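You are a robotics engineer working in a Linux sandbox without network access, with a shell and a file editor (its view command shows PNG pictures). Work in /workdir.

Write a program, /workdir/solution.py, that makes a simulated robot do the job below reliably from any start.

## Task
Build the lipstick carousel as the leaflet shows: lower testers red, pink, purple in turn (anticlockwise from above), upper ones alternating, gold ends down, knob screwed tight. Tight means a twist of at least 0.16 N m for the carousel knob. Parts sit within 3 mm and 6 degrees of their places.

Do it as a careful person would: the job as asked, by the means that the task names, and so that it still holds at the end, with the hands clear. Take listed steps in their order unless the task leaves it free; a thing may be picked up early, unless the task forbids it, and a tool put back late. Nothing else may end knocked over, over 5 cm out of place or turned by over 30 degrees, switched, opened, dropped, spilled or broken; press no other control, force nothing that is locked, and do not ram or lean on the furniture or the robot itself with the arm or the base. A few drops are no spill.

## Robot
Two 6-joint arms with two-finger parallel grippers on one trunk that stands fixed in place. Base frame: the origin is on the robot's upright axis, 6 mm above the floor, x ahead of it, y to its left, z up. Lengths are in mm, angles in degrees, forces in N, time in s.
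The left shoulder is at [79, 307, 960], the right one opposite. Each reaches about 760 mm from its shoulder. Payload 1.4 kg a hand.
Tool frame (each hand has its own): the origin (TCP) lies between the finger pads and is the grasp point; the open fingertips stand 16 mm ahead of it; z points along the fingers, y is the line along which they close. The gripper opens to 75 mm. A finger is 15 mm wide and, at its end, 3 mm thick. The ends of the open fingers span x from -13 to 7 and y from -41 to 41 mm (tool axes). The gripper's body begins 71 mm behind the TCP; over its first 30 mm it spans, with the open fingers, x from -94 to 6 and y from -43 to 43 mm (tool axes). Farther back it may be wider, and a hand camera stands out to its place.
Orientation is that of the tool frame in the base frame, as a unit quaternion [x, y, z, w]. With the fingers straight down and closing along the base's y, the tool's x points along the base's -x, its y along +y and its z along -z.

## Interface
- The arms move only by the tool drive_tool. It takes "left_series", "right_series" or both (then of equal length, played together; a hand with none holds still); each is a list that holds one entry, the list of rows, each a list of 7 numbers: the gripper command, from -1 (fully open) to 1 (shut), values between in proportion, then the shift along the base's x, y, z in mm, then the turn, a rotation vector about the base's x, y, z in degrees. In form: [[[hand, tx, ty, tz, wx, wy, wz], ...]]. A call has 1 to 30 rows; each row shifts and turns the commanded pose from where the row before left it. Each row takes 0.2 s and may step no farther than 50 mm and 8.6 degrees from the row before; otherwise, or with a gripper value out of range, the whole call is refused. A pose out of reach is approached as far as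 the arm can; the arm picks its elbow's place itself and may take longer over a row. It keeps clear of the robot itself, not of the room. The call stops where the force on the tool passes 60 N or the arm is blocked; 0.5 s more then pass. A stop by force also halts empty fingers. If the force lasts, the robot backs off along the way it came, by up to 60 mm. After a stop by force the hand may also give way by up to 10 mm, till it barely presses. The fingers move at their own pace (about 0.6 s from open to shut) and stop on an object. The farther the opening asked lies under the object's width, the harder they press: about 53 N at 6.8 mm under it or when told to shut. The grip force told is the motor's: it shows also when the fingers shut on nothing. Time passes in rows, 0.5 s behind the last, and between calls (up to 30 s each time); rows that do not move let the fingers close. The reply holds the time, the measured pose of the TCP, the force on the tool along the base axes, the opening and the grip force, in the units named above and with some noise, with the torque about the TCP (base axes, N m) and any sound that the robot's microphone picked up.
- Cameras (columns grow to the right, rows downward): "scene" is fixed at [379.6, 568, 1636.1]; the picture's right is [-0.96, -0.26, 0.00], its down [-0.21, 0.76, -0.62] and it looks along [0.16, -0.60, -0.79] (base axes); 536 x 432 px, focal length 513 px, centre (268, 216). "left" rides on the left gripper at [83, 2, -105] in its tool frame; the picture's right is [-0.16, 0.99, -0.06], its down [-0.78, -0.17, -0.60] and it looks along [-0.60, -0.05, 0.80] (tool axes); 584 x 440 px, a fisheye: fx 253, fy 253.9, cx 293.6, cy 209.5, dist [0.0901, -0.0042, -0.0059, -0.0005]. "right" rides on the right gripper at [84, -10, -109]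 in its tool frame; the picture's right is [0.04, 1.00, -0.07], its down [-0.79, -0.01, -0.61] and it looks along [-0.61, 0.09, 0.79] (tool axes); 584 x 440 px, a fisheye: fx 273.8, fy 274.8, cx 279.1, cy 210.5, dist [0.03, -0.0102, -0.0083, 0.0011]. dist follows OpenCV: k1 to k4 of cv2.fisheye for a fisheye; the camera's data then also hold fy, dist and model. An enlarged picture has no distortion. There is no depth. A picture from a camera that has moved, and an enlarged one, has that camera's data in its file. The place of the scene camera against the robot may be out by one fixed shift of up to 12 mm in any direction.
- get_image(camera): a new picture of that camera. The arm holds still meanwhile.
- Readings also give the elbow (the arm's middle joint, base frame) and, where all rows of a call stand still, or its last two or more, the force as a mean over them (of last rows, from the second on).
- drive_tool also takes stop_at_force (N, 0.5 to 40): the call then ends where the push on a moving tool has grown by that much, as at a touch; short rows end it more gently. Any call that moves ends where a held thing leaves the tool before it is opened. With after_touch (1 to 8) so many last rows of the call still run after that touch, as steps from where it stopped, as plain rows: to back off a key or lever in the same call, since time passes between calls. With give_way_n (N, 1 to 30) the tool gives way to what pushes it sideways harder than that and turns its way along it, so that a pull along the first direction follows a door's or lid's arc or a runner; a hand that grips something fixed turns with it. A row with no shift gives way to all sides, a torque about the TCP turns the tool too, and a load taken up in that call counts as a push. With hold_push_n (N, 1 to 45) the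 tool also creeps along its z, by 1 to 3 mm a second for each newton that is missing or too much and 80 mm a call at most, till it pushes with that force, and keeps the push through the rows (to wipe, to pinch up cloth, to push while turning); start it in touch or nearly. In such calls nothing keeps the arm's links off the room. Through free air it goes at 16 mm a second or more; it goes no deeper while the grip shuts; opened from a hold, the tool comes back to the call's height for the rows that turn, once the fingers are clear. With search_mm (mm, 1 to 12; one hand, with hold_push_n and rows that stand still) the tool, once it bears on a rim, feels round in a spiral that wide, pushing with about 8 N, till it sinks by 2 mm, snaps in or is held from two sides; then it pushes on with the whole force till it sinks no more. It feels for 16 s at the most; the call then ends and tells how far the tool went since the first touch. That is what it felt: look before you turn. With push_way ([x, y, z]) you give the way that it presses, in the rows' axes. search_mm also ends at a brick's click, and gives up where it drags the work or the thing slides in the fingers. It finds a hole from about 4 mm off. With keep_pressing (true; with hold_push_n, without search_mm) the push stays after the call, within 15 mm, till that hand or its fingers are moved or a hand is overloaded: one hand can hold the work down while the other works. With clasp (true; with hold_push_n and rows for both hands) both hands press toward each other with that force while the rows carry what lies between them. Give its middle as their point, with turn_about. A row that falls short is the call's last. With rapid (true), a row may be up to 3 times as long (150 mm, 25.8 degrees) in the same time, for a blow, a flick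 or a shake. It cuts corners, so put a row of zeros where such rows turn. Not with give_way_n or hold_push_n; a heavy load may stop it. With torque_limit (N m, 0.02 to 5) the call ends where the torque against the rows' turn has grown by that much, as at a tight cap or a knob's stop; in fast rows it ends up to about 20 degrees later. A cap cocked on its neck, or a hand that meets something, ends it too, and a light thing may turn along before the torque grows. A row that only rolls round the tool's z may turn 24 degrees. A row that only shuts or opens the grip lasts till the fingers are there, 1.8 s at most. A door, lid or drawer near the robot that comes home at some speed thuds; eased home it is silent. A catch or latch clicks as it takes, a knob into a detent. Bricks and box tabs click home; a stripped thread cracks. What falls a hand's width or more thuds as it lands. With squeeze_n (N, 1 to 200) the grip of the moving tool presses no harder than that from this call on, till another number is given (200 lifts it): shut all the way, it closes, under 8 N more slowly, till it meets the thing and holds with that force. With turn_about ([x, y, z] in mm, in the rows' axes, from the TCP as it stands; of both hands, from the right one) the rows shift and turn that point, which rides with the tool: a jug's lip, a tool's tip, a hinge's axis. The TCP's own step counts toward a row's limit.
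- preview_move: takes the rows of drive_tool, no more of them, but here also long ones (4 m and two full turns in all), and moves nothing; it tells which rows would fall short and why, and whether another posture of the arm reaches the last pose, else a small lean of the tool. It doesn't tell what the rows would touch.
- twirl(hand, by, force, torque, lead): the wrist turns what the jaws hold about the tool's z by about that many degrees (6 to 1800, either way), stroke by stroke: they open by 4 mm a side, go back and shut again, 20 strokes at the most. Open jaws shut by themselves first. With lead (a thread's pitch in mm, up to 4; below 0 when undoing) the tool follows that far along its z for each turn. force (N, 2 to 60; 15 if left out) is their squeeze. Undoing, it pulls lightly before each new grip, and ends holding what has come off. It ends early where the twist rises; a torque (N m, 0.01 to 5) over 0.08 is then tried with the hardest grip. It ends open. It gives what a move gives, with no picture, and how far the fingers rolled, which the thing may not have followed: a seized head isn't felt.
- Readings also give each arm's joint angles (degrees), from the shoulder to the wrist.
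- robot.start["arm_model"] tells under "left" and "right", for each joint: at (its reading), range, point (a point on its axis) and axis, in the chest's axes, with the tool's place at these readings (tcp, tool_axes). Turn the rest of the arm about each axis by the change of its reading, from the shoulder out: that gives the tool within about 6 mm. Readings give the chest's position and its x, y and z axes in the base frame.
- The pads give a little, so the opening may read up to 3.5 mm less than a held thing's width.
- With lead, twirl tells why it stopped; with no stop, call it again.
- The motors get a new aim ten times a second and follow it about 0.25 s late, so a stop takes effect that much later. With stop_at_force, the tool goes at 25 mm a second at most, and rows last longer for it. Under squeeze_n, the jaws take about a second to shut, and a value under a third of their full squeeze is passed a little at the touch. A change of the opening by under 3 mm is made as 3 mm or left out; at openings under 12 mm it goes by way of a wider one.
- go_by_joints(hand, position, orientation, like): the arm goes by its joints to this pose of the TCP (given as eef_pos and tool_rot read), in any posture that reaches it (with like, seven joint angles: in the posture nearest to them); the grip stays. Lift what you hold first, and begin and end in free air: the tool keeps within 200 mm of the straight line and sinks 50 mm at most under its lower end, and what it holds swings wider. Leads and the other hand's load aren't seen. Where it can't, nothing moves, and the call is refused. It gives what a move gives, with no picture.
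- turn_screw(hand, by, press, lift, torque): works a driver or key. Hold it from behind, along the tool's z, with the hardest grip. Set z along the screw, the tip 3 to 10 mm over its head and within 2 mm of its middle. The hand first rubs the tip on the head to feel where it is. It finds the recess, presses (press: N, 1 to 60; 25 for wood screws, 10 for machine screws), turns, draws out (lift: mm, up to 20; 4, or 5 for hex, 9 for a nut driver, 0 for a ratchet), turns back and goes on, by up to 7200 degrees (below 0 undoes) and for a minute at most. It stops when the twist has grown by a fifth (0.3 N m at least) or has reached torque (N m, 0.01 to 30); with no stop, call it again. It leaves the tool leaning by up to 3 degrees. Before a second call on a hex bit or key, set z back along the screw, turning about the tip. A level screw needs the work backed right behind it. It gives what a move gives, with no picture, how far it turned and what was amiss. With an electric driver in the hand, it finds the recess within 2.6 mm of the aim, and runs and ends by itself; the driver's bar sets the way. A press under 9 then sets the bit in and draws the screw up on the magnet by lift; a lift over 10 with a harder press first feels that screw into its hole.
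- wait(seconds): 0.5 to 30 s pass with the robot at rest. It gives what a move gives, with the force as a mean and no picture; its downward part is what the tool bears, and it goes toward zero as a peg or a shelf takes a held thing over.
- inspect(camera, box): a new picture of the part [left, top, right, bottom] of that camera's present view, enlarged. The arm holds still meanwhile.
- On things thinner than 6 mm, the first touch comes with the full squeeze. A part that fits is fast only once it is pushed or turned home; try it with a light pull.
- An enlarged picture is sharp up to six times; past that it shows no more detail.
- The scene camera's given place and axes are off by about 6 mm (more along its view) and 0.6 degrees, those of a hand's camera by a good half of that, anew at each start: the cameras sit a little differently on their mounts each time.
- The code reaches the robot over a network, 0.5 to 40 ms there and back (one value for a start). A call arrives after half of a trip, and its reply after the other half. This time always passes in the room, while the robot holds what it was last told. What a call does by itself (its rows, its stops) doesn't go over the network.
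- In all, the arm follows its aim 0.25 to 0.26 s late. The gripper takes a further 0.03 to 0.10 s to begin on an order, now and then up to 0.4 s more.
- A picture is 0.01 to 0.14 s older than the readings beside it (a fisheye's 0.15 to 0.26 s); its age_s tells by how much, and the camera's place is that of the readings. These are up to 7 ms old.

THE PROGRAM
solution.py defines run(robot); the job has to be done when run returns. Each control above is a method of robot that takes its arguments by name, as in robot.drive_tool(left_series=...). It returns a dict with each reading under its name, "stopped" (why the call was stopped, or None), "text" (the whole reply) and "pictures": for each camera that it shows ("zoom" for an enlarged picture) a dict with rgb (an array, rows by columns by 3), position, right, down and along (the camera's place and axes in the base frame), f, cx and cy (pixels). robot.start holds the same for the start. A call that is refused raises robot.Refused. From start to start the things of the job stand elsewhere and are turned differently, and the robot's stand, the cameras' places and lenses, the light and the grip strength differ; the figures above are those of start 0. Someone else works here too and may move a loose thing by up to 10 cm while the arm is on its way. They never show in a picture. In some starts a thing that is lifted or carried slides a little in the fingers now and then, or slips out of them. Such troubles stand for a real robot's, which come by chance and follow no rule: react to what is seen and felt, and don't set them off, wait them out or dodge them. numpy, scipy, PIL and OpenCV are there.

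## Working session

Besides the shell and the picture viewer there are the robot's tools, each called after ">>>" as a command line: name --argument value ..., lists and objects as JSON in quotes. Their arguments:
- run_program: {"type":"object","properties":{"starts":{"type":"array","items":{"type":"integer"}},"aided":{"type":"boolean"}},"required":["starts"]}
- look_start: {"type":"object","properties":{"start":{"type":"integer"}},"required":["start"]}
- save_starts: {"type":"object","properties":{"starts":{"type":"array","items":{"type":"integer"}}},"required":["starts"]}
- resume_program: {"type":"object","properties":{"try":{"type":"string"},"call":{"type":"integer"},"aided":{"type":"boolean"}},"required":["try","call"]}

Start 0 reads:
clock: 0.0
left_eef_pos: [293.8, 410.4, 958.4]
left_tool_rot: [0.0, 1.0, 0.006, -0.003]
left_ft_force: [0.0, 0.5, -0.8]
left_torque: [0.0, 0.01, -0.02]
left_opening: 74.9
left_grasp_force: 0.1
left_joint angles: [-21.3, 6.1, 0.0, 103.2, 70.8, 90.7, -21.3]
left_elbow: [105.1, 316.8, 1223.0]
right_eef_pos: [213.6, -501.8, 1021.5]
right_tool_rot: [0.003, 1.0, -0.007, -0.001]
right_ft_force: [0.8, 1.1, 0.3]
right_torque: [-0.03, 0.01, 0.01]
right_opening: 74.9
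right_grasp_force: 0.1
right_joint angles: [-45.2, 2.4, 0.0, 92.7, 84.4, 90.7, -44.9]
right_elbow: [82.0, -322.1, 1223.9]
chest position: [-0.0, 0.0, 960.0]
chest axes: [[1.0, 0.0, 0.0], [0.0, 1.0, 0.0], [0.0, 0.0, 1.0]]
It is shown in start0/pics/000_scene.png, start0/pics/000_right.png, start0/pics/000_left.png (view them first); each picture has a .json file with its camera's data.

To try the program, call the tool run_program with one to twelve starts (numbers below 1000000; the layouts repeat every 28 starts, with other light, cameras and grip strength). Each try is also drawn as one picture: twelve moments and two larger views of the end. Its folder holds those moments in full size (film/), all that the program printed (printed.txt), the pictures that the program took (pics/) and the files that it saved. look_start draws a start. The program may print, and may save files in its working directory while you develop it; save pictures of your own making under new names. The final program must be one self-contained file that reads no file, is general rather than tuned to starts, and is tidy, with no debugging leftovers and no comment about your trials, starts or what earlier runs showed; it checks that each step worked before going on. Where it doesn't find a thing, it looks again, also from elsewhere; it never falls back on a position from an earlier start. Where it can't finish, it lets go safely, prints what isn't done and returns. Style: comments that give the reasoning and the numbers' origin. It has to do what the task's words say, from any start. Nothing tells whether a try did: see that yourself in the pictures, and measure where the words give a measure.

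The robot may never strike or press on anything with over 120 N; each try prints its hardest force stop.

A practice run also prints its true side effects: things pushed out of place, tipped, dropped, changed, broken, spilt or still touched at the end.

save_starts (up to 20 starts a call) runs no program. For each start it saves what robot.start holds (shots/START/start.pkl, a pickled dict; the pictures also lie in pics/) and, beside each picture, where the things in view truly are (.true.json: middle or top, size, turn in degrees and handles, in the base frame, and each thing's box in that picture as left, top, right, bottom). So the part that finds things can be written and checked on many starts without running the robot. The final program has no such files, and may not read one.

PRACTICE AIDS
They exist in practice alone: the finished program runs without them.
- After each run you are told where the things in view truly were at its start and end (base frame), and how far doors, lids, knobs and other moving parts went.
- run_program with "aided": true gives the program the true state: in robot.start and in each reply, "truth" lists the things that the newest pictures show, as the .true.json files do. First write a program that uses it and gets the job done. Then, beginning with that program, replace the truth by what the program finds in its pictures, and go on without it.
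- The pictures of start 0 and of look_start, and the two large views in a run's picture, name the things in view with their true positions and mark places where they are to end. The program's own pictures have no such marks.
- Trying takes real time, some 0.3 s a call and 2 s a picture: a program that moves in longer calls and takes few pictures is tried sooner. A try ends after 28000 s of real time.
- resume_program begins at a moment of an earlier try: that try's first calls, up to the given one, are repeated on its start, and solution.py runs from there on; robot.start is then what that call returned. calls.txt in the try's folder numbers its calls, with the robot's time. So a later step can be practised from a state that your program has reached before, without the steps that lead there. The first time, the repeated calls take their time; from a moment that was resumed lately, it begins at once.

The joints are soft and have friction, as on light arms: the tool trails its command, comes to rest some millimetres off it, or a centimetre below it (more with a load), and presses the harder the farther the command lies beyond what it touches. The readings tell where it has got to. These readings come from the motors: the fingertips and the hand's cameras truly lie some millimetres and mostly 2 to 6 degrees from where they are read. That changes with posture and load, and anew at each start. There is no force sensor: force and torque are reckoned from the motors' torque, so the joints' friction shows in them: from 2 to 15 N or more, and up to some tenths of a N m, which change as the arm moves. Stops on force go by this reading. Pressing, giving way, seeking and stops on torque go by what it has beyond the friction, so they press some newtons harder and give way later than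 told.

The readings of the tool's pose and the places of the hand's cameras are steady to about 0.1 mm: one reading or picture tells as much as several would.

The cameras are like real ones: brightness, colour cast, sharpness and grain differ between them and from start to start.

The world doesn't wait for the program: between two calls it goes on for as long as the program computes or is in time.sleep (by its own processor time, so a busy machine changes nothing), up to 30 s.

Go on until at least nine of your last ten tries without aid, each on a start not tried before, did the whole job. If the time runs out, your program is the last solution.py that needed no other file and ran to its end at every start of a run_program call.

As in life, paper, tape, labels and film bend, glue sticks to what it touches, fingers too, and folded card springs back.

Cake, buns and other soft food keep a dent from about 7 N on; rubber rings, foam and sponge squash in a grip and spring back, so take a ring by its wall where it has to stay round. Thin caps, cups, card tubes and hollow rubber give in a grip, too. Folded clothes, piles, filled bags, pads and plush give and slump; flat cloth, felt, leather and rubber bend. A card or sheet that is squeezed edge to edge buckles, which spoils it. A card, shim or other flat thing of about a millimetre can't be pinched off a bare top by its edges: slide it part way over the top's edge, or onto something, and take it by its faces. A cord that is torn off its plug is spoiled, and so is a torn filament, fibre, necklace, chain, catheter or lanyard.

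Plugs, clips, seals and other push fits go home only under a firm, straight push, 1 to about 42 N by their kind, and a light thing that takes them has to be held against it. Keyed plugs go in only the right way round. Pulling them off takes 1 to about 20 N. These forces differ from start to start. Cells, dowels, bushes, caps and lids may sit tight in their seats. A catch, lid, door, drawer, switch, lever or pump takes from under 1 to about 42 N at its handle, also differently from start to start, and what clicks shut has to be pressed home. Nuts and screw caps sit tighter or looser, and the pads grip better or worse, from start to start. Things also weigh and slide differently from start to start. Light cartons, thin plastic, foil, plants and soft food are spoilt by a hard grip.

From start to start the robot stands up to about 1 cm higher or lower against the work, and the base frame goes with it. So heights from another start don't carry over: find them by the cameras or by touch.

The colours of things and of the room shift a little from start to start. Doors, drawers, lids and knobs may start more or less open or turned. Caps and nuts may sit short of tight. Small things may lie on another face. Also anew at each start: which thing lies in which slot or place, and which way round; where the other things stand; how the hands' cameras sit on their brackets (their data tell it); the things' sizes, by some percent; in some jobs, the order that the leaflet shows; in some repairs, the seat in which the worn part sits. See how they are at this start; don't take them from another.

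```bash
cd /workdir; ls -laR . | head -50; cat start0/pics/*.json; nproc; free -g; python3 -V
```

```text
.:
total 16
drwxr-xr-x  4 agent agent 4096 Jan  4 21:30 .
drwxr-xr-x 22 root  root  4096 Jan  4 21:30 ..
drwxr-xr-x  2 agent agent 4096 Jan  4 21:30 pics
drwxr-xr-x  3 agent agent 4096 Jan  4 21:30 start0

./pics:
total 8
drwxr-xr-x 2 agent agent 4096 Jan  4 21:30 .
drwxr-xr-x 4 agent agent 4096 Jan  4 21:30 ..

./start0:
total 12
drwxr-xr-x 3 agent agent 4096 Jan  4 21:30 .
drwxr-xr-x 4 agent agent 4096 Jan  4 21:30 ..
drwxr-xr-x 2 agent agent 4096 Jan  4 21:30 pics

./start0/pics:
total 1100
drwxr-xr-x 2 agent agent   4096 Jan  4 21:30 .
drwxr-xr-x 3 agent agent   4096 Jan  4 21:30 ..
-rw-r--r-- 1 agent agent    275 Jan  1  1970 000_left.json
-rw-r--r-- 1 agent agent 317432 Jan  1  1970 000_left.png
-rw-r--r-- 1 agent agent    273 Jan  1  1970 000_right.json
-rw-r--r-- 1 agent agent 400126 Jan  1  1970 000_right.png
-rw-r--r-- 1 agent agent    196 Jan  1  1970 000_scene.json
-rw-r--r-- 1 agent agent 381128 Jan  1  1970 000_scene.png
{"position": [211.2, 410.2, 1064.1], "right": [0.1605, 0.9844, 0.0729], "down": [0.7882, -0.1723, 0.5908], "along": [0.5941, -0.0374, -0.8035], "f": 253.0, "cx": 293.6, "cy": 209.5, "fy": 253.9, "dist": [0.0901, -0.0042, -0.0059, -0.0005], "model": "fisheye", "age_s": 0.197}{"position": [131.4, -509.3, 1130.2], "right": [-0.0366, 0.9975, 0.0597], "down": [0.7906, -0.0077, 0.6122], "along": [0.6112, 0.0697, -0.7884], "f": 273.8, "cx": 279.1, "cy": 210.5, "fy": 274.8, "dist": [0.03, -0.0102, -0.0083, 0.0011], "model": "fisheye", "age_s": 0.167}{"position": [379.6, 568.0, 1636.1], "right": [-0.9643, -0.2648, 0.0], "down": [-0.2083, 0.7588, -0.6171], "along": [0.1634, -0.5951, -0.7869], "f": 512.7, "cx": 268.0, "cy": 216.0, "age_s": 0.05}2
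               total        used        free      shared  buff/cache   available
Mem:               3           0           3           0           0           3
Swap:              0           0           0
Python 3.13.15
```

View /workdir/start0/pics/000_scene.png

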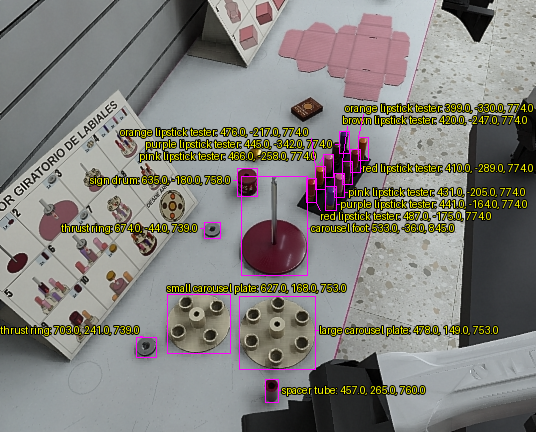

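View /workdir/start0/pics/000_right.png

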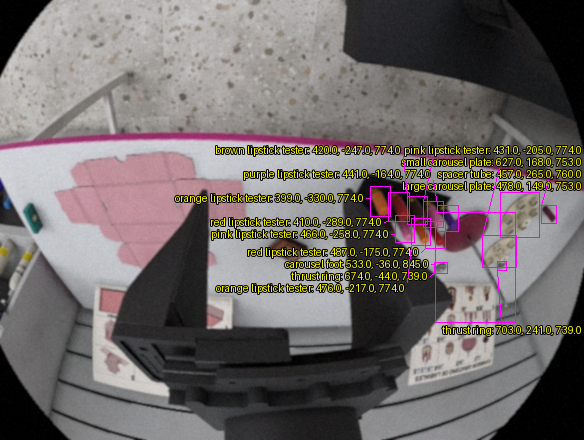

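View /workdir/start0/pics/000_left.png

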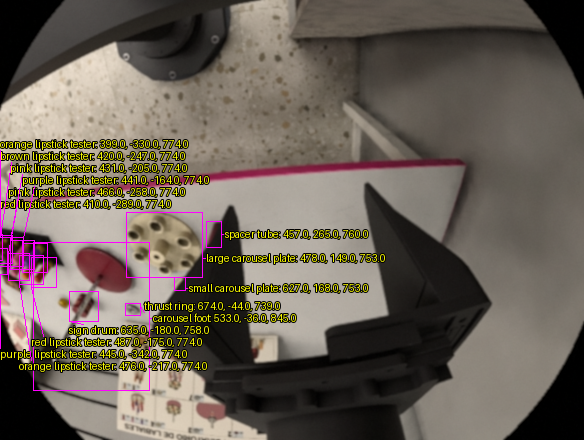

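>>> save_starts --starts '[0,1,2,3,4,5,6,7,8,9,10,11,12,13]'

```text
shots/0: start.pkl, pics/000_scene.true.json, pics/000_right.true.json, pics/000_left.true.json
shots/1: start.pkl, pics/000_scene.true.json, pics/000_right.true.json, pics/000_left.true.json
shots/2: start.pkl, pics/000_scene.true.json, pics/000_right.true.json, pics/000_left.true.json
shots/3: start.pkl, pics/000_scene.true.json, pics/000_right.true.json, pics/000_left.true.json
shots/4: start.pkl, pics/000_scene.true.json, pics/000_right.true.json, pics/000_left.true.json
shots/5: start.pkl, pics/000_scene.true.json, pics/000_right.true.json, pics/000_left.true.json
shots/6: start.pkl, pics/000_scene.true.json, pics/000_right.true.json, pics/000_left.true.json
shots/7: start.pkl, pics/000_scene.true.json, pics/000_right.true.json, pics/000_left.true.json
shots/8: start.pkl, pics/000_scene.true.json, pics/000_right.true.json, pics/000_left.true.json
shots/9: start.pkl, pics/000_scene.true.json, pics/000_right.true.json, pics/000_left.true.json
shots/10: start.pkl, pics/000_scene.true.json, pics/000_right.true.json, pics/000_left.true.json
shots/11: start.pkl, pics/000_scene.true.json, pics/000_right.true.json, pics/000_left.true.json
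shots/12: start.pkl, pics/000_scene.true.json, pics/000_right.true.json, pics/000_left.true.json
shots/13: start.pkl, pics/000_scene.true.json, pics/000_right.true.json, pics/000_left.true.json
```

>>> look_start --start 1

```text
clock: 0.0
left_eef_pos: [309.2, 125.0, 998.0]
left_tool_rot: [0.001, 1.0, -0.001, 0.0]
left_ft_force: [-0.1, 0.7, 0.4]
left_torque: [-0.01, 0.01, -0.02]
left_opening: 75.0
left_grasp_force: 0.0
left_joint angles: [30.8, 15.5, 0.0, 82.9, 81.6, 89.9, 30.7]
left_elbow: [137.9, 253.9, 1213.7]
right_eef_pos: [253.0, -475.4, 973.1]
right_tool_rot: [0.0, 1.0, -0.008, 0.0]
right_ft_force: [0.5, 0.6, -0.9]
right_torque: [0.0, -0.01, -0.03]
right_opening: 75.0
right_grasp_force: 0.0
right_joint angles: [-36.1, 4.5, 0.0, 101.5, 73.4, 90.7, -36.1]
right_elbow: [92.9, -324.0, 1223.0]
chest position: [-0.1, 0.0, 960.0]
chest axes: [[1.0, 0.0, 0.0], [0.0, 1.0, 0.0], [0.0, 0.0, 1.0]]
pictures: runs/002_start1/pics/000_scene.png, runs/002_start1/pics/000_right.png, runs/002_start1/pics/000_left.png
```

```bash
cd /workdir; ls -R shots/0; cat shots/0/pics/000_scene.true.json; echo; python3 -c "
import pickle
d=pickle.load(open('shots/0/start.pkl','rb'))
for k,v in d.items():
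    if k=='pictures':
        for c,p in v.items():
            print(c,{a:(b if a!='rgb' else b.shape) for a,b in p.items()})
    else: print(k,repr(v))
"; pip list 2>/dev/null
```

```text
shots/0:
pics
start.pkl

shots/0/pics:
000_left.json
000_left.png
000_left.true.json
000_right.json
000_right.png
000_right.true.json
000_scene.json
000_scene.png
000_scene.true.json
{"time_s": 0.0, "things": [{"name": "carousel foot", "centre": [533.0, -36.0, 845.0], "size": [139.0, 139.0, 222.0], "yaw": -87.0, "tilt": 0, "foot_top_z": [734.0, 956.0], "box": [241, 176, 307, 275]}, {"name": "thrust ring", "centre": [674.0, -44.0, 739.0], "size": [35.0, 33.0, 9.0], "yaw": -90.0, "tilt": 0, "foot_top_z": [734.0, 743.0], "box": [204, 222, 220, 238]}, {"name": "thrust ring", "centre": [703.0, 241.0, 739.0], "size": [35.0, 33.0, 9.0], "yaw": -109.0, "tilt": 0, "foot_top_z": [734.0, 743.0], "box": [136, 337, 156, 357]}, {"name": "large carousel plate", "centre": [478.0, 149.0, 753.0], "size": [141.0, 141.0, 37.0], "yaw": -77.0, "tilt": 0, "foot_top_z": [734.0, 771.0], "box": [239, 296, 315, 369]}, {"name": "spacer tube", "centre": [457.0, 265.0, 760.0], "size": [22.0, 21.0, 51.0], "yaw": -95.0, "tilt": 0, "foot_top_z": [734.0, 785.0], "box": [265, 379, 278, 402]}, {"name": "small carousel plate", "centre": [627.0, 168.0, 753.0], "size": [121.0, 121.0, 37.0], "yaw": -82.0, "tilt": 0, "foot_top_z": [734.0, 771.0], "box": [167, 294, 230, 353]}, {"name": "sign drum", "centre": [635.0, -180.0, 758.0], "size": [45.0, 43.0, 47.0], "yaw": -122.0, "tilt": 0, "foot_top_z": [734.0, 781.0], "box": [237, 168, 257, 196]}, {"name": "red lipstick tester", "centre": [410.0, -289.0, 774.0], "size": [19.0, 19.0, 71.0], "yaw": 86.0, "tilt": 0, "foot_top_z": [738.0, 810.0], "box": [350, 149, 360, 172]}, {"name":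 "pink lipstick tester", "centre": [466.0, -258.0, 774.0], "size": [19.0, 19.0, 71.0], "yaw": -71.0, "tilt": 0, "foot_top_z": [738.0, 810.0], "box": [323, 154, 333, 177]}, {"name": "purple lipstick tester", "centre": [441.0, -164.0, 774.0], "size": [19.0, 19.0, 71.0], "yaw": 49.0, "tilt": 0, "foot_top_z": [738.0, 810.0], "box": [325, 186, 336, 210]}, {"name": "red lipstick tester", "centre": [487.0, -175.0, 774.0], "size": [19.0, 19.0, 71.0], "yaw": -133.0, "tilt": 0, "foot_top_z": [738.0, 810.0], "box": [306, 178, 316, 202]}, {"name": "pink lipstick tester", "centre": [431.0, -205.0, 774.0], "size": [19.0, 19.0, 71.0], "yaw": -39.0, "tilt": 0, "foot_top_z": [738.0, 810.0], "box": [334, 173, 344, 197]}, {"name": "purple lipstick tester", "centre": [445.0, -342.0, 774.0], "size": [19.0, 19.0, 71.0], "yaw": -148.0, "tilt": 0, "foot_top_z": [738.0, 810.0], "box": [339, 131, 349, 153]}, {"name": "orange lipstick tester", "centre": [476.0, -217.0, 774.0], "size": [19.0, 19.0, 71.0], "yaw": -49.0, "tilt": 0, "foot_top_z": [738.0, 810.0], "box": [315, 166, 325, 189]}, {"name": "brown lipstick tester", "centre": [420.0, -247.0, 774.0], "size": [19.0, 19.0, 71.0], "yaw": 110.0, "tilt": 0, "foot_top_z": [738.0, 810.0], "box": [342, 161, 352, 184]}, {"name": "orange lipstick tester", "centre": [399.0, -330.0, 774.0], "size": [19.0, 19.0, 71.0], "yaw": 44.0, "tilt": 0, "foot_top_z": [738.0, 810.0], "box": [358, 137, 368, 160]}]}
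stopped None
text 'clock: 0.0\nleft_eef_pos: [293.8, 410.4, 958.4]\nleft_tool_rot: [0.0, 1.0, 0.006, -0.003]\nleft_ft_force: [0.0, 0.5, -0.8]\nleft_torque: [0.0, 0.01, -0.02]\nleft_opening: 74.9\nleft_grasp_force: 0.1\nleft_joint angles: [-21.3, 6.1, 0.0, 103.2, 70.8, 90.7, -21.3]\nleft_elbow: [105.1, 316.8, 1223.0]\nright_eef_pos: [213.6, -501.8, 1021.5]\nright_tool_rot: [0.003, 1.0, -0.007, -0.001]\nright_ft_force: [0.8, 1.1, 0.3]\nright_torque: [-0.03, 0.01, 0.01]\nright_opening: 74.9\nright_grasp_force: 0.1\nright_joint angles: [-45.2, 2.4, 0.0, 92.7, 84.4, 90.7, -44.9]\nright_elbow: [82.0, -322.1, 1223.9]\nchest position: [-0.0, 0.0, 960.0]\nchest axes: [[1.0, 0.0, 0.0], [0.0, 1.0, 0.0], [0.0, 0.0, 1.0]]'
clock 0.0
left_eef_pos [293.8, 410.4, 958.4]
left_tool_rot [0.0, 1.0, 0.006, -0.003]
left_ft_force [0.0, 0.5, -0.8]
left_torque [0.0, 0.01, -0.02]
left_opening 74.9
left_grasp_force 0.1
left_joint angles [-21.3, 6.1, 0.0, 103.2, 70.8, 90.7, -21.3]
left_elbow [105.1, 316.8, 1223.0]
right_eef_pos [213.6, -501.8, 1021.5]
right_tool_rot [0.003, 1.0, -0.007, -0.001]
right_ft_force [0.8, 1.1, 0.3]
right_torque [-0.03, 0.01, 0.01]
right_opening 74.9
right_grasp_force 0.1
right_joint angles [-45.2, 2.4, 0.0, 92.7, 84.4, 90.7, -44.9]
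right_elbow [82.0, -322.1, 1223.9]
chest position [-0.0, 0.0, 960.0]
chest axes [[1.0, 0.0, 0.0], [0.0, 1.0, 0.0], [0.0, 0.0, 1.0]]
scene {'position': array([ 379.6,  568. , 1636.1]), 'right': array([-0.9643, -0.2648,  0.    ]), 'down': array([-0.2083,  0.7588, -0.6171]), 'along': array([ 0.1634, -0.5951, -0.7869]), 'f': 512.7, 'cx': 268.0, 'cy': 216.0, 'age_s': 0.05, 'rgb': (432, 536, 3)}
right {'position': array([ 131.4, -509.3, 1130.2]), 'right': array([-0.0366,  0.9975,  0.0597]), 'down': array([ 0.7906, -0.0077,  0.6122]), 'along': array([ 0.6112,  0.0697, -0.7884]), 'f': 273.8, 'cx': 279.1, 'cy': 210.5, 'fy': 274.8, 'dist': array([ 0.03  , -0.0102, -0.0083,  0.0011]), 'model': 'fisheye', 'age_s': 0.167, 'rgb': (440, 584, 3)}
left {'position': array([ 211.2,  410.2, 1064.1]), 'right': array([0.1605, 0.9844, 0.0729]), 'down': array([ 0.7882, -0.1723,  0.5908]), 'along': array([ 0.5941, -0.0374, -0.8035]), 'f': 253.0, 'cx': 293.6, 'cy': 209.5, 'fy': 253.9, 'dist': array([ 0.0901, -0.0042, -0.0059, -0.0005]), 'model': 'fisheye', 'age_s': 0.197, 'rgb': (440, 584, 3)}
arm_model {'left': {'at': [-21.29, 6.05, 0.0, 103.19, 70.77, 90.71, -21.27], 'range': [[-148.0, 173.0], [-88.0, 118.0], [0.0, 0.0], [2.0, 175.0], [-88.0, 88.0], [2.0, 178.0], [-118.0, 118.0]], 'point': [[60.0, 300.0, -40.9], [78.6, 307.2, 0.0], [78.6, 307.2, 0.0], [104.6, 317.3, 262.5], [338.5, 408.5, 238.4], [375.3, 422.9, 164.4], [338.4, 409.0, 129.1]], 'axis': [[0.0, 0.0, -1.0], [-0.3631, 0.9317, 0.0], [0.0, 0.0, 0.0], [-0.3631, 0.9317, 0.0], [-0.3631, 0.9317, 0.0], [0.9317, 0.3631, -0.0001], [0.0046, -0.0114, 0.9999]], 'slides': [False, False, False, False, False, False, False], 'tcp': [293.8, 410.4, -1.6], 'tool_axes': [[-1.0, -0.0004, 0.0046], [-0.0004, 0.9999, 0.0114], [-0.0046, 0.0114, -0.9999]]}, 'right':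 {'at': [-45.23, 2.44, 0.0, 92.67, 84.4, 90.68, -44.86], 'range': [[-148.0, 173.0], [-88.0, 118.0], [0.0, 0.0], [2.0, 175.0], [-88.0, 88.0], [2.0, 178.0], [-118.0, 118.0]], 'point': [[60.0, -300.0, -40.9], [74.1, -314.2, 0.0], [74.1, -314.2, 0.0], [82.0, -322.1, 263.8], [257.6, -499.2, 301.7], [285.9, -527.7, 228.0], [258.0, -500.2, 192.4]], 'axis': [[0.0, 0.0, 1.0], [0.7099, 0.7043, 0.0], [0.0, 0.0, 0.0], [0.7099, 0.7043, 0.0], [0.7099, 0.7043, 0.0], [-0.7043, 0.7099, -0.0085], [-0.0025, -0.0144, -0.9999]], 'slides': [False, False, False, False, False, False, False], 'tcp': [213.7, -501.8, 61.5], 'tool_axes': [[-1.0, 0.0065, 0.0024], [0.0065, 0.9999, -0.0145], [-0.0025, -0.0144, -0.9999]]}}
```

View /workdir/runs/002_start1/pics/000_scene.png

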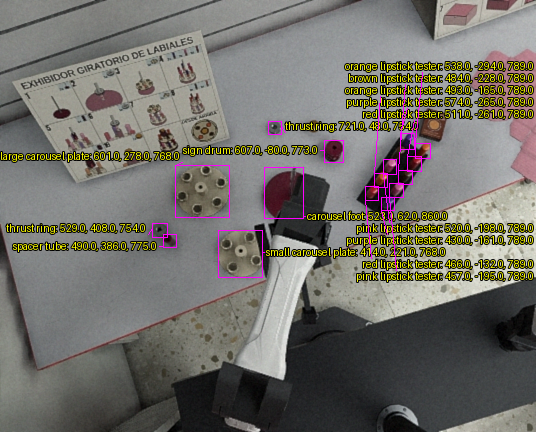

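>>> save_starts --starts '[14,15,16,17,18,19,20,21,22,23,24,25,26,27]'

```text
shots/14: start.pkl, pics/000_scene.true.json, pics/000_right.true.json, pics/000_left.true.json
shots/15: start.pkl, pics/000_scene.true.json, pics/000_right.true.json, pics/000_left.true.json
shots/16: start.pkl, pics/000_scene.true.json, pics/000_right.true.json, pics/000_left.true.json
shots/17: start.pkl, pics/000_scene.true.json, pics/000_right.true.json, pics/000_left.true.json
shots/18: start.pkl, pics/000_scene.true.json, pics/000_right.true.json, pics/000_left.true.json
shots/19: start.pkl, pics/000_scene.true.json, pics/000_right.true.json, pics/000_left.true.json
shots/20: start.pkl, pics/000_scene.true.json, pics/000_right.true.json, pics/000_left.true.json
shots/21: start.pkl, pics/000_scene.true.json, pics/000_right.true.json, pics/000_left.true.json
shots/22: start.pkl, pics/000_scene.true.json, pics/000_right.true.json, pics/000_left.true.json
shots/23: start.pkl, pics/000_scene.true.json, pics/000_right.true.json, pics/000_left.true.json
shots/24: start.pkl, pics/000_scene.true.json, pics/000_right.true.json, pics/000_left.true.json
shots/25: start.pkl, pics/000_scene.true.json, pics/000_right.true.json, pics/000_left.true.json
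shots/26: start.pkl, pics/000_scene.true.json, pics/000_right.true.json, pics/000_left.true.json
shots/27: start.pkl, pics/000_scene.true.json, pics/000_right.true.json, pics/000_left.true.json
```

View /workdir/dev/all0.png

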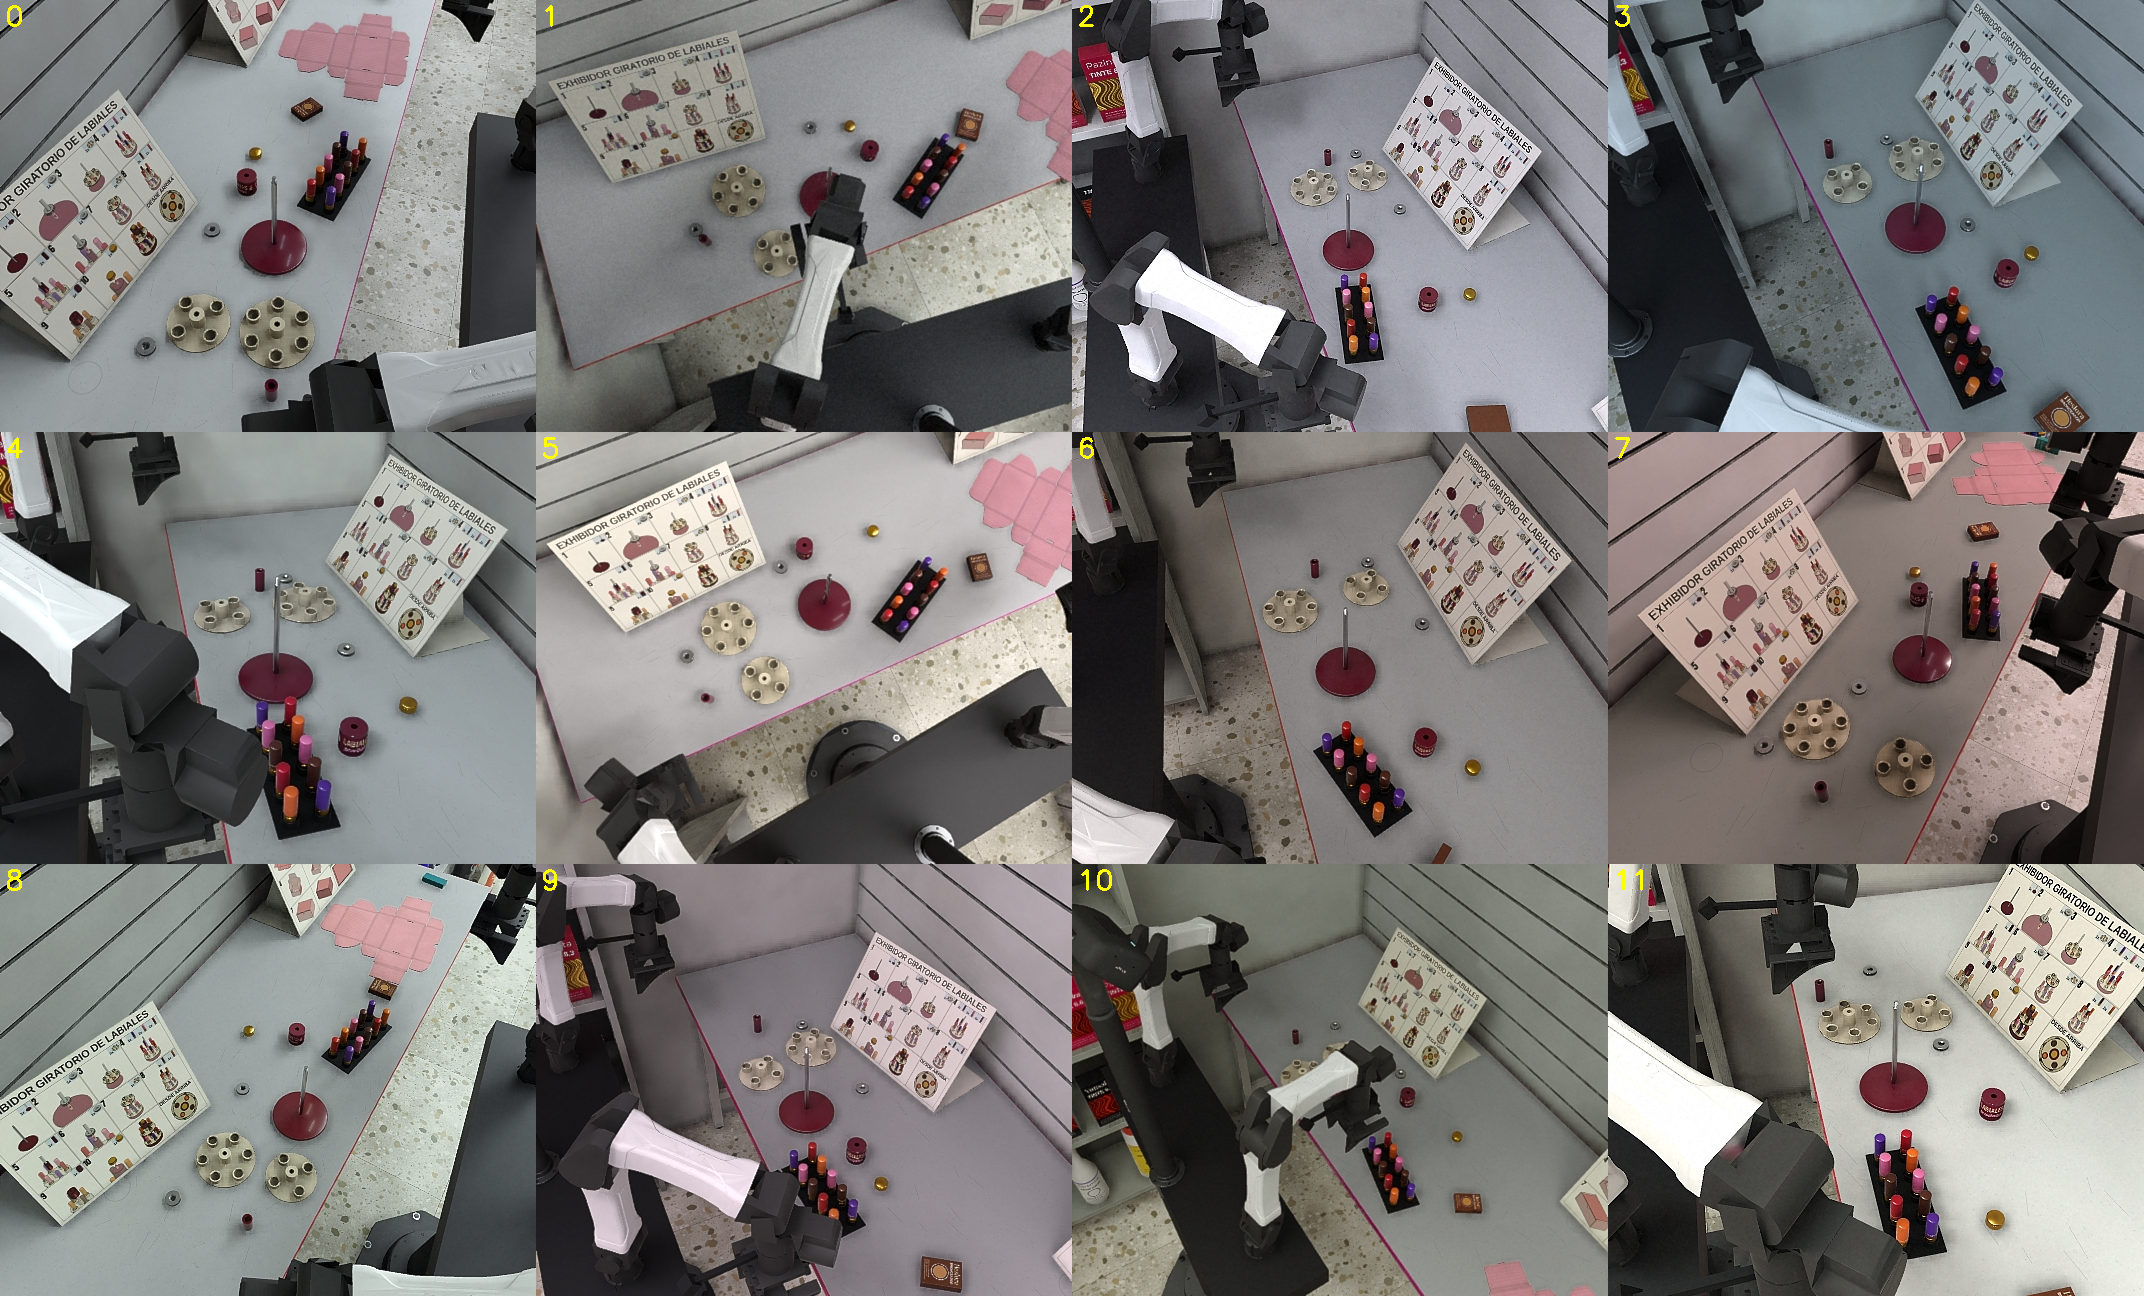

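```bash
cd /workdir; cat > solution.py <<'E'
import numpy as np, cv2, time
def run(robot):
    print([t['name'] for t in robot.start.get('truth',{}).get('things',[])] if isinstance(robot.start.get('truth'),dict) else robot.start.get('truth'))
    for i,b in enumerate([[320,10,536,230],[345,30,445,120],[400,60,500,150],[325,80,425,170],[360,130,460,220],[190,125,280,210],[265,130,365,230],[230,135,320,275],[325,255,425,330],[245,255,345,410],[265,135,295,165],[395,260,422,287],[333,205,360,232]]):
        t=time.time()
        r=robot.inspect(camera='scene',box=b)
        print(time.time()-t, r['text'], {k:(v if k!='rgb' else v.shape) for k,v in r['pictures']['zoom'].items()}, list(r.keys()))
E
```

```text
(no output)
```

>>> run_program --starts '[4]' --aided true

```text
start 4: the program ran to its end; ended at 0 s after 13 calls; force stops 0; side effects: none; picture: runs/004_start4/film.png
truly, at the start (base frame, mm): carousel foot middle [501.0, -6.0, 860.0], turned -83.0 degrees; thrust ring middle [664.0, 50.0, 748.0], turned -90.0 degrees; thrust ring middle [607.0, 351.0, 748.0], turned -60.0 degrees; large carousel plate middle [625.0, 235.0, 763.0], turned -91.0 degrees; spacer tube middle [538.0, 321.0, 770.0], turned -87.0 degrees; small carousel plate middle [432.0, 227.0, 763.0], turned -89.0 degrees; sign drum middle [589.0, -202.0, 768.0], turned -74.0 degrees; red lipstick tester middle [446.0, -284.0, 785.0], turned -175.0 degrees; pink lipstick tester middle [495.0, -238.0, 785.0], turned -171.0 degrees; purple lipstick tester middle [444.0, -149.0, 785.0], turned 0.0 degrees; red lipstick tester middle [493.0, -148.0, 785.0], turned -155.0 degrees; pink lipstick tester middle [445.0, -194.0, 785.0], turned -152.0 degrees; purple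 lipstick tester middle [497.0, -328.0, 785.0], turned 179.0 degrees; orange lipstick tester middle [494.0, -193.0, 785.0], turned 114.0 degrees; brown lipstick tester middle [445.0, -239.0, 785.0], turned -62.0 degrees; orange lipstick tester middle [447.0, -329.0, 785.0], turned 145.0 degrees
truly, at the end (base frame, mm): carousel foot middle [501.0, -6.0, 860.0], turned -83.0 degrees; thrust ring middle [664.0, 50.0, 748.0], turned -90.0 degrees; thrust ring middle [607.0, 351.0, 748.0], turned -60.0 degrees; large carousel plate middle [625.0, 235.0, 763.0], turned -91.0 degrees; spacer tube middle [538.0, 321.0, 770.0], turned -87.0 degrees; small carousel plate middle [432.0, 227.0, 763.0], turned -89.0 degrees; sign drum middle [589.0, -202.0, 768.0], turned -74.0 degrees; red lipstick tester middle [446.0, -284.0, 785.0], turned -175.0 degrees; pink lipstick tester middle [495.0, -238.0, 785.0], turned -171.0 degrees; purple lipstick tester middle [444.0, -149.0, 785.0], turned 0.0 degrees; red lipstick tester middle [493.0, -148.0, 785.0], turned -155.0 degrees; pink lipstick tester middle [445.0, -194.0, 785.0], turned -152.0 degrees; purple lipstick tester middle [497.0, -328.0, 785.0], turned 179.0 degrees; orange lipstick tester middle [494.0, -193.0, 785.0], turned 114.0 degrees; brown lipstick tester middle [445.0, -239.0, 785.0], turned -62.0 degrees; orange lipstick tester middle [447.0, -329.0, 785.0], turned 145.0 degrees
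h', 'pictures']
0.2674682140350342 3.09 times; it has an f, cx and cy of its own {'position': array([ 309.2, -807.1, 1474.7]), 'right': array([ 0.974 , -0.2264,  0.    ]), 'down': array([-0.1374, -0.5913, -0.7946]), 'along': array([ 0.1799,  0.774 , -0.6071]), 'f': 1755.0, 'cx': 246.4, 'cy': 249.9, 'age_s': 0.049, 'rgb': (432, 536, 3)} ['stopped', 'text', '3.09 times; it has an f, cx and cy of its own', 'truth', 'pictures']
0.2546250820159912 5.36 times; it has an f, cx and cy of its own {'position': array([ 309.2, -807.1, 1474.7]), 'right': array([ 0.974 , -0.2264,  0.    ]), 'down': array([-0.1374, -0.5913, -0.7946]), 'along': array([ 0.1799,  0.774 , -0.6071]), 'f': 3048.4, 'cx': -305.5, 'cy': -194.0, 'age_s': 0.036, 'rgb': (432, 536, 3)} ['stopped', 'text', '5.36 times; it has an f, cx and cy of its own', 'truth', 'pictures']
0.2726247310638428 2.79 times; it has an f, cx and cy of its own {'position': array([ 309.2, -807.1, 1474.7]), 'right': array([ 0.974 , -0.2264,  0.    ]), 'down': array([-0.1374, -0.5913, -0.7946]), 'along': array([ 0.1799,  0.774 , -0.6071]), 'f': 1585.1, 'cx': 192.7, 'cy': -108.7, 'age_s': 0.033, 'rgb': (432, 536, 3)} ['stopped', 'text', '2.79 times; it has an f, cx and cy of its own', 'truth', 'pictures']
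0.2441551685333252 14.40 times; it has an f, cx and cy of its own {'position': array([ 309.2, -807.1, 1474.7]), 'right': array([ 0.974 , -0.2264,  0.    ]), 'down': array([-0.1374, -0.5913, -0.7946]), 'along': array([ 0.1799,  0.774 , -0.6071]), 'f': 8189.8, 'cx': 95.2, 'cy': 1166.4, 'age_s': 0.043, 'rgb': (432, 536, 3)} ['stopped', 'text', '14.40 times; it has an f, cx and cy of its own', 'truth', 'pictures']
0.2342839241027832 16.00 times; it has an f, cx and cy of its own {'position': array([ 309.2, -807.1, 1474.7]), 'right': array([ 0.974 , -0.2264,  0.    ]), 'down': array([-0.1374, -0.5913, -0.7946]), 'along': array([ 0.1799,  0.774 , -0.6071]), 'f': 9099.8, 'cx': -1980.0, 'cy': -704.0, 'age_s': 0.04, 'rgb': (432, 536, 3)} ['stopped', 'text', '16.00 times; it has an f, cx and cy of its own', 'truth', 'pictures']
0.2404952049255371 16.00 times; it has an f, cx and cy of its own {'position': array([ 309.2, -807.1, 1474.7]), 'right': array([ 0.974 , -0.2264,  0.    ]), 'down': array([-0.1374, -0.5913, -0.7946]), 'along': array([ 0.1799,  0.774 , -0.6071]), 'f': 9099.8, 'cx': -988.0, 'cy': 176.0, 'age_s': 0.036, 'rgb': (432, 536, 3)} ['stopped', 'text', '16.00 times; it has an f, cx and cy of its own', 'truth', 'pictures']
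```

```bash
cd /workdir; ls -R runs/004_start4 | head -70; head -c 1500 runs/004_start4/printed.txt; cat > dev/mont.py <<'E'
import sys,cv2,numpy as np
out=sys.argv[1]; n=int(sys.argv[2]); fs=sys.argv[3:]
ims=[cv2.imread(f) for f in fs]
H=max(i.shape[0] for i in ims);W=max(i.shape[1] for i in ims)
o=[]
for f,i in zip(fs,ims):
    c=np.zeros((H,W,3),np.uint8);c[:i.shape[0],:i.shape[1]]=i
    cv2.putText(c,f.split('/')[-1][:-4],(3,14),0,0.5,(0,255,255),1);o.append(c)
while len(o)%n:o.append(np.zeros_like(o[0]))
cv2.imwrite(out,np.vstack([np.hstack(o[i:i+n]) for i in range(0,len(o),n)]))
E
python3 dev/mont.py dev/a.png 2 $(ls runs/004_start4/pics/*zoom.png | sed -n 2,5p); python3 -c "
import cv2;i=cv2.imread('dev/a.png');cv2.imwrite('dev/a.png',cv2.resize(i,None,fx=1.6,fy=1.6,interpolation=cv2.INTER_CUBIC))"; python3 dev/mont.py dev/b.png 3 $(ls runs/004_start4/pics/*zoom.png | sed -n 6,13p)
```

```text
runs/004_start4:
calls.txt
film
film.png
pics
printed.txt
solution.py

runs/004_start4/film:
00_0s.png
01_0s.png
02_0s.png
03_0s.png
04_0s.png
05_0s.png
06_0s.png
07_0s.png
08_0s.png
09_0s.png
10_0s.png
11_0s.png

runs/004_start4/pics:
000_left.json
000_left.png
000_right.json
000_right.png
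000_scene.json
000_scene.png
001_zoom.json
001_zoom.png
002_zoom.json
002_zoom.png
003_zoom.json
003_zoom.png
004_zoom.json
004_zoom.png
005_zoom.json
005_zoom.png
006_zoom.json
006_zoom.png
007_zoom.json
007_zoom.png
008_zoom.json
008_zoom.png
009_zoom.json
009_zoom.png
010_zoom.json
010_zoom.png
011_zoom.json
011_zoom.png
012_zoom.json
012_zoom.png
013_zoom.json
013_zoom.png
[{'name': 'carousel foot', 'centre': [501.0, -6.0, 860.0], 'size': [146.0, 146.0, 233.0], 'yaw': -83.0, 'tilt': 0, 'foot_top_z': [744.0, 977.0]}, {'name': 'thrust ring', 'centre': [664.0, 50.0, 748.0], 'size': [36.0, 35.0, 10.0], 'yaw': -90.0, 'tilt': 0, 'foot_top_z': [744.0, 753.0]}, {'name': 'thrust ring', 'centre': [607.0, 351.0, 748.0], 'size': [36.0, 35.0, 10.0], 'yaw': -60.0, 'tilt': 0, 'foot_top_z': [744.0, 753.0]}, {'name': 'large carousel plate', 'centre': [625.0, 235.0, 763.0], 'size': [148.0, 148.0, 39.0], 'yaw': -91.0, 'tilt': 0, 'foot_top_z': [744.0, 782.0]}, {'name': 'spacer tube', 'centre': [538.0, 321.0, 770.0], 'size': [24.0, 22.0, 54.0], 'yaw': -87.0, 'tilt': 0, 'foot_top_z': [744.0, 797.0]}, {'name': 'small carousel plate', 'centre': [432.0, 227.0, 763.0], 'size': [127.0, 127.0, 39.0], 'yaw': -89.0, 'tilt': 0, 'foot_top_z': [744.0, 782.0]}, {'name': 'sign drum', 'centre': [589.0, -202.0, 768.0], 'size': [47.0, 45.0, 49.0], 'yaw': -74.0, 'tilt': 0, 'foot_top_z': [744.0, 793.0]}, {'name': 'red lipstick tester', 'centre': [446.0, -284.0, 785.0], 'size': [20.0, 20.0, 75.0], 'yaw': -175.0, 'tilt': 0, 'foot_top_z': [748.0, 823.0]}, {'name': 'pink lipstick tester', 'centre': [495.0, -238.0, 785.0], 'size': [20.0, 20.0, 75.0], 'yaw': -171.0, 'tilt': 0, 'foot_top_z': [748.0, 823.0]}, {'name': 'purple lipstick tester', 'centre': [444.0, -149.0, 785.0], 'size': [20.0, 20.0, 75.0], 'yaw': 0.0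, 'tilt': 0, 'foot_top_z': [748.0, 823.0]}, {'name': 'red lipstick tester', 'c
```

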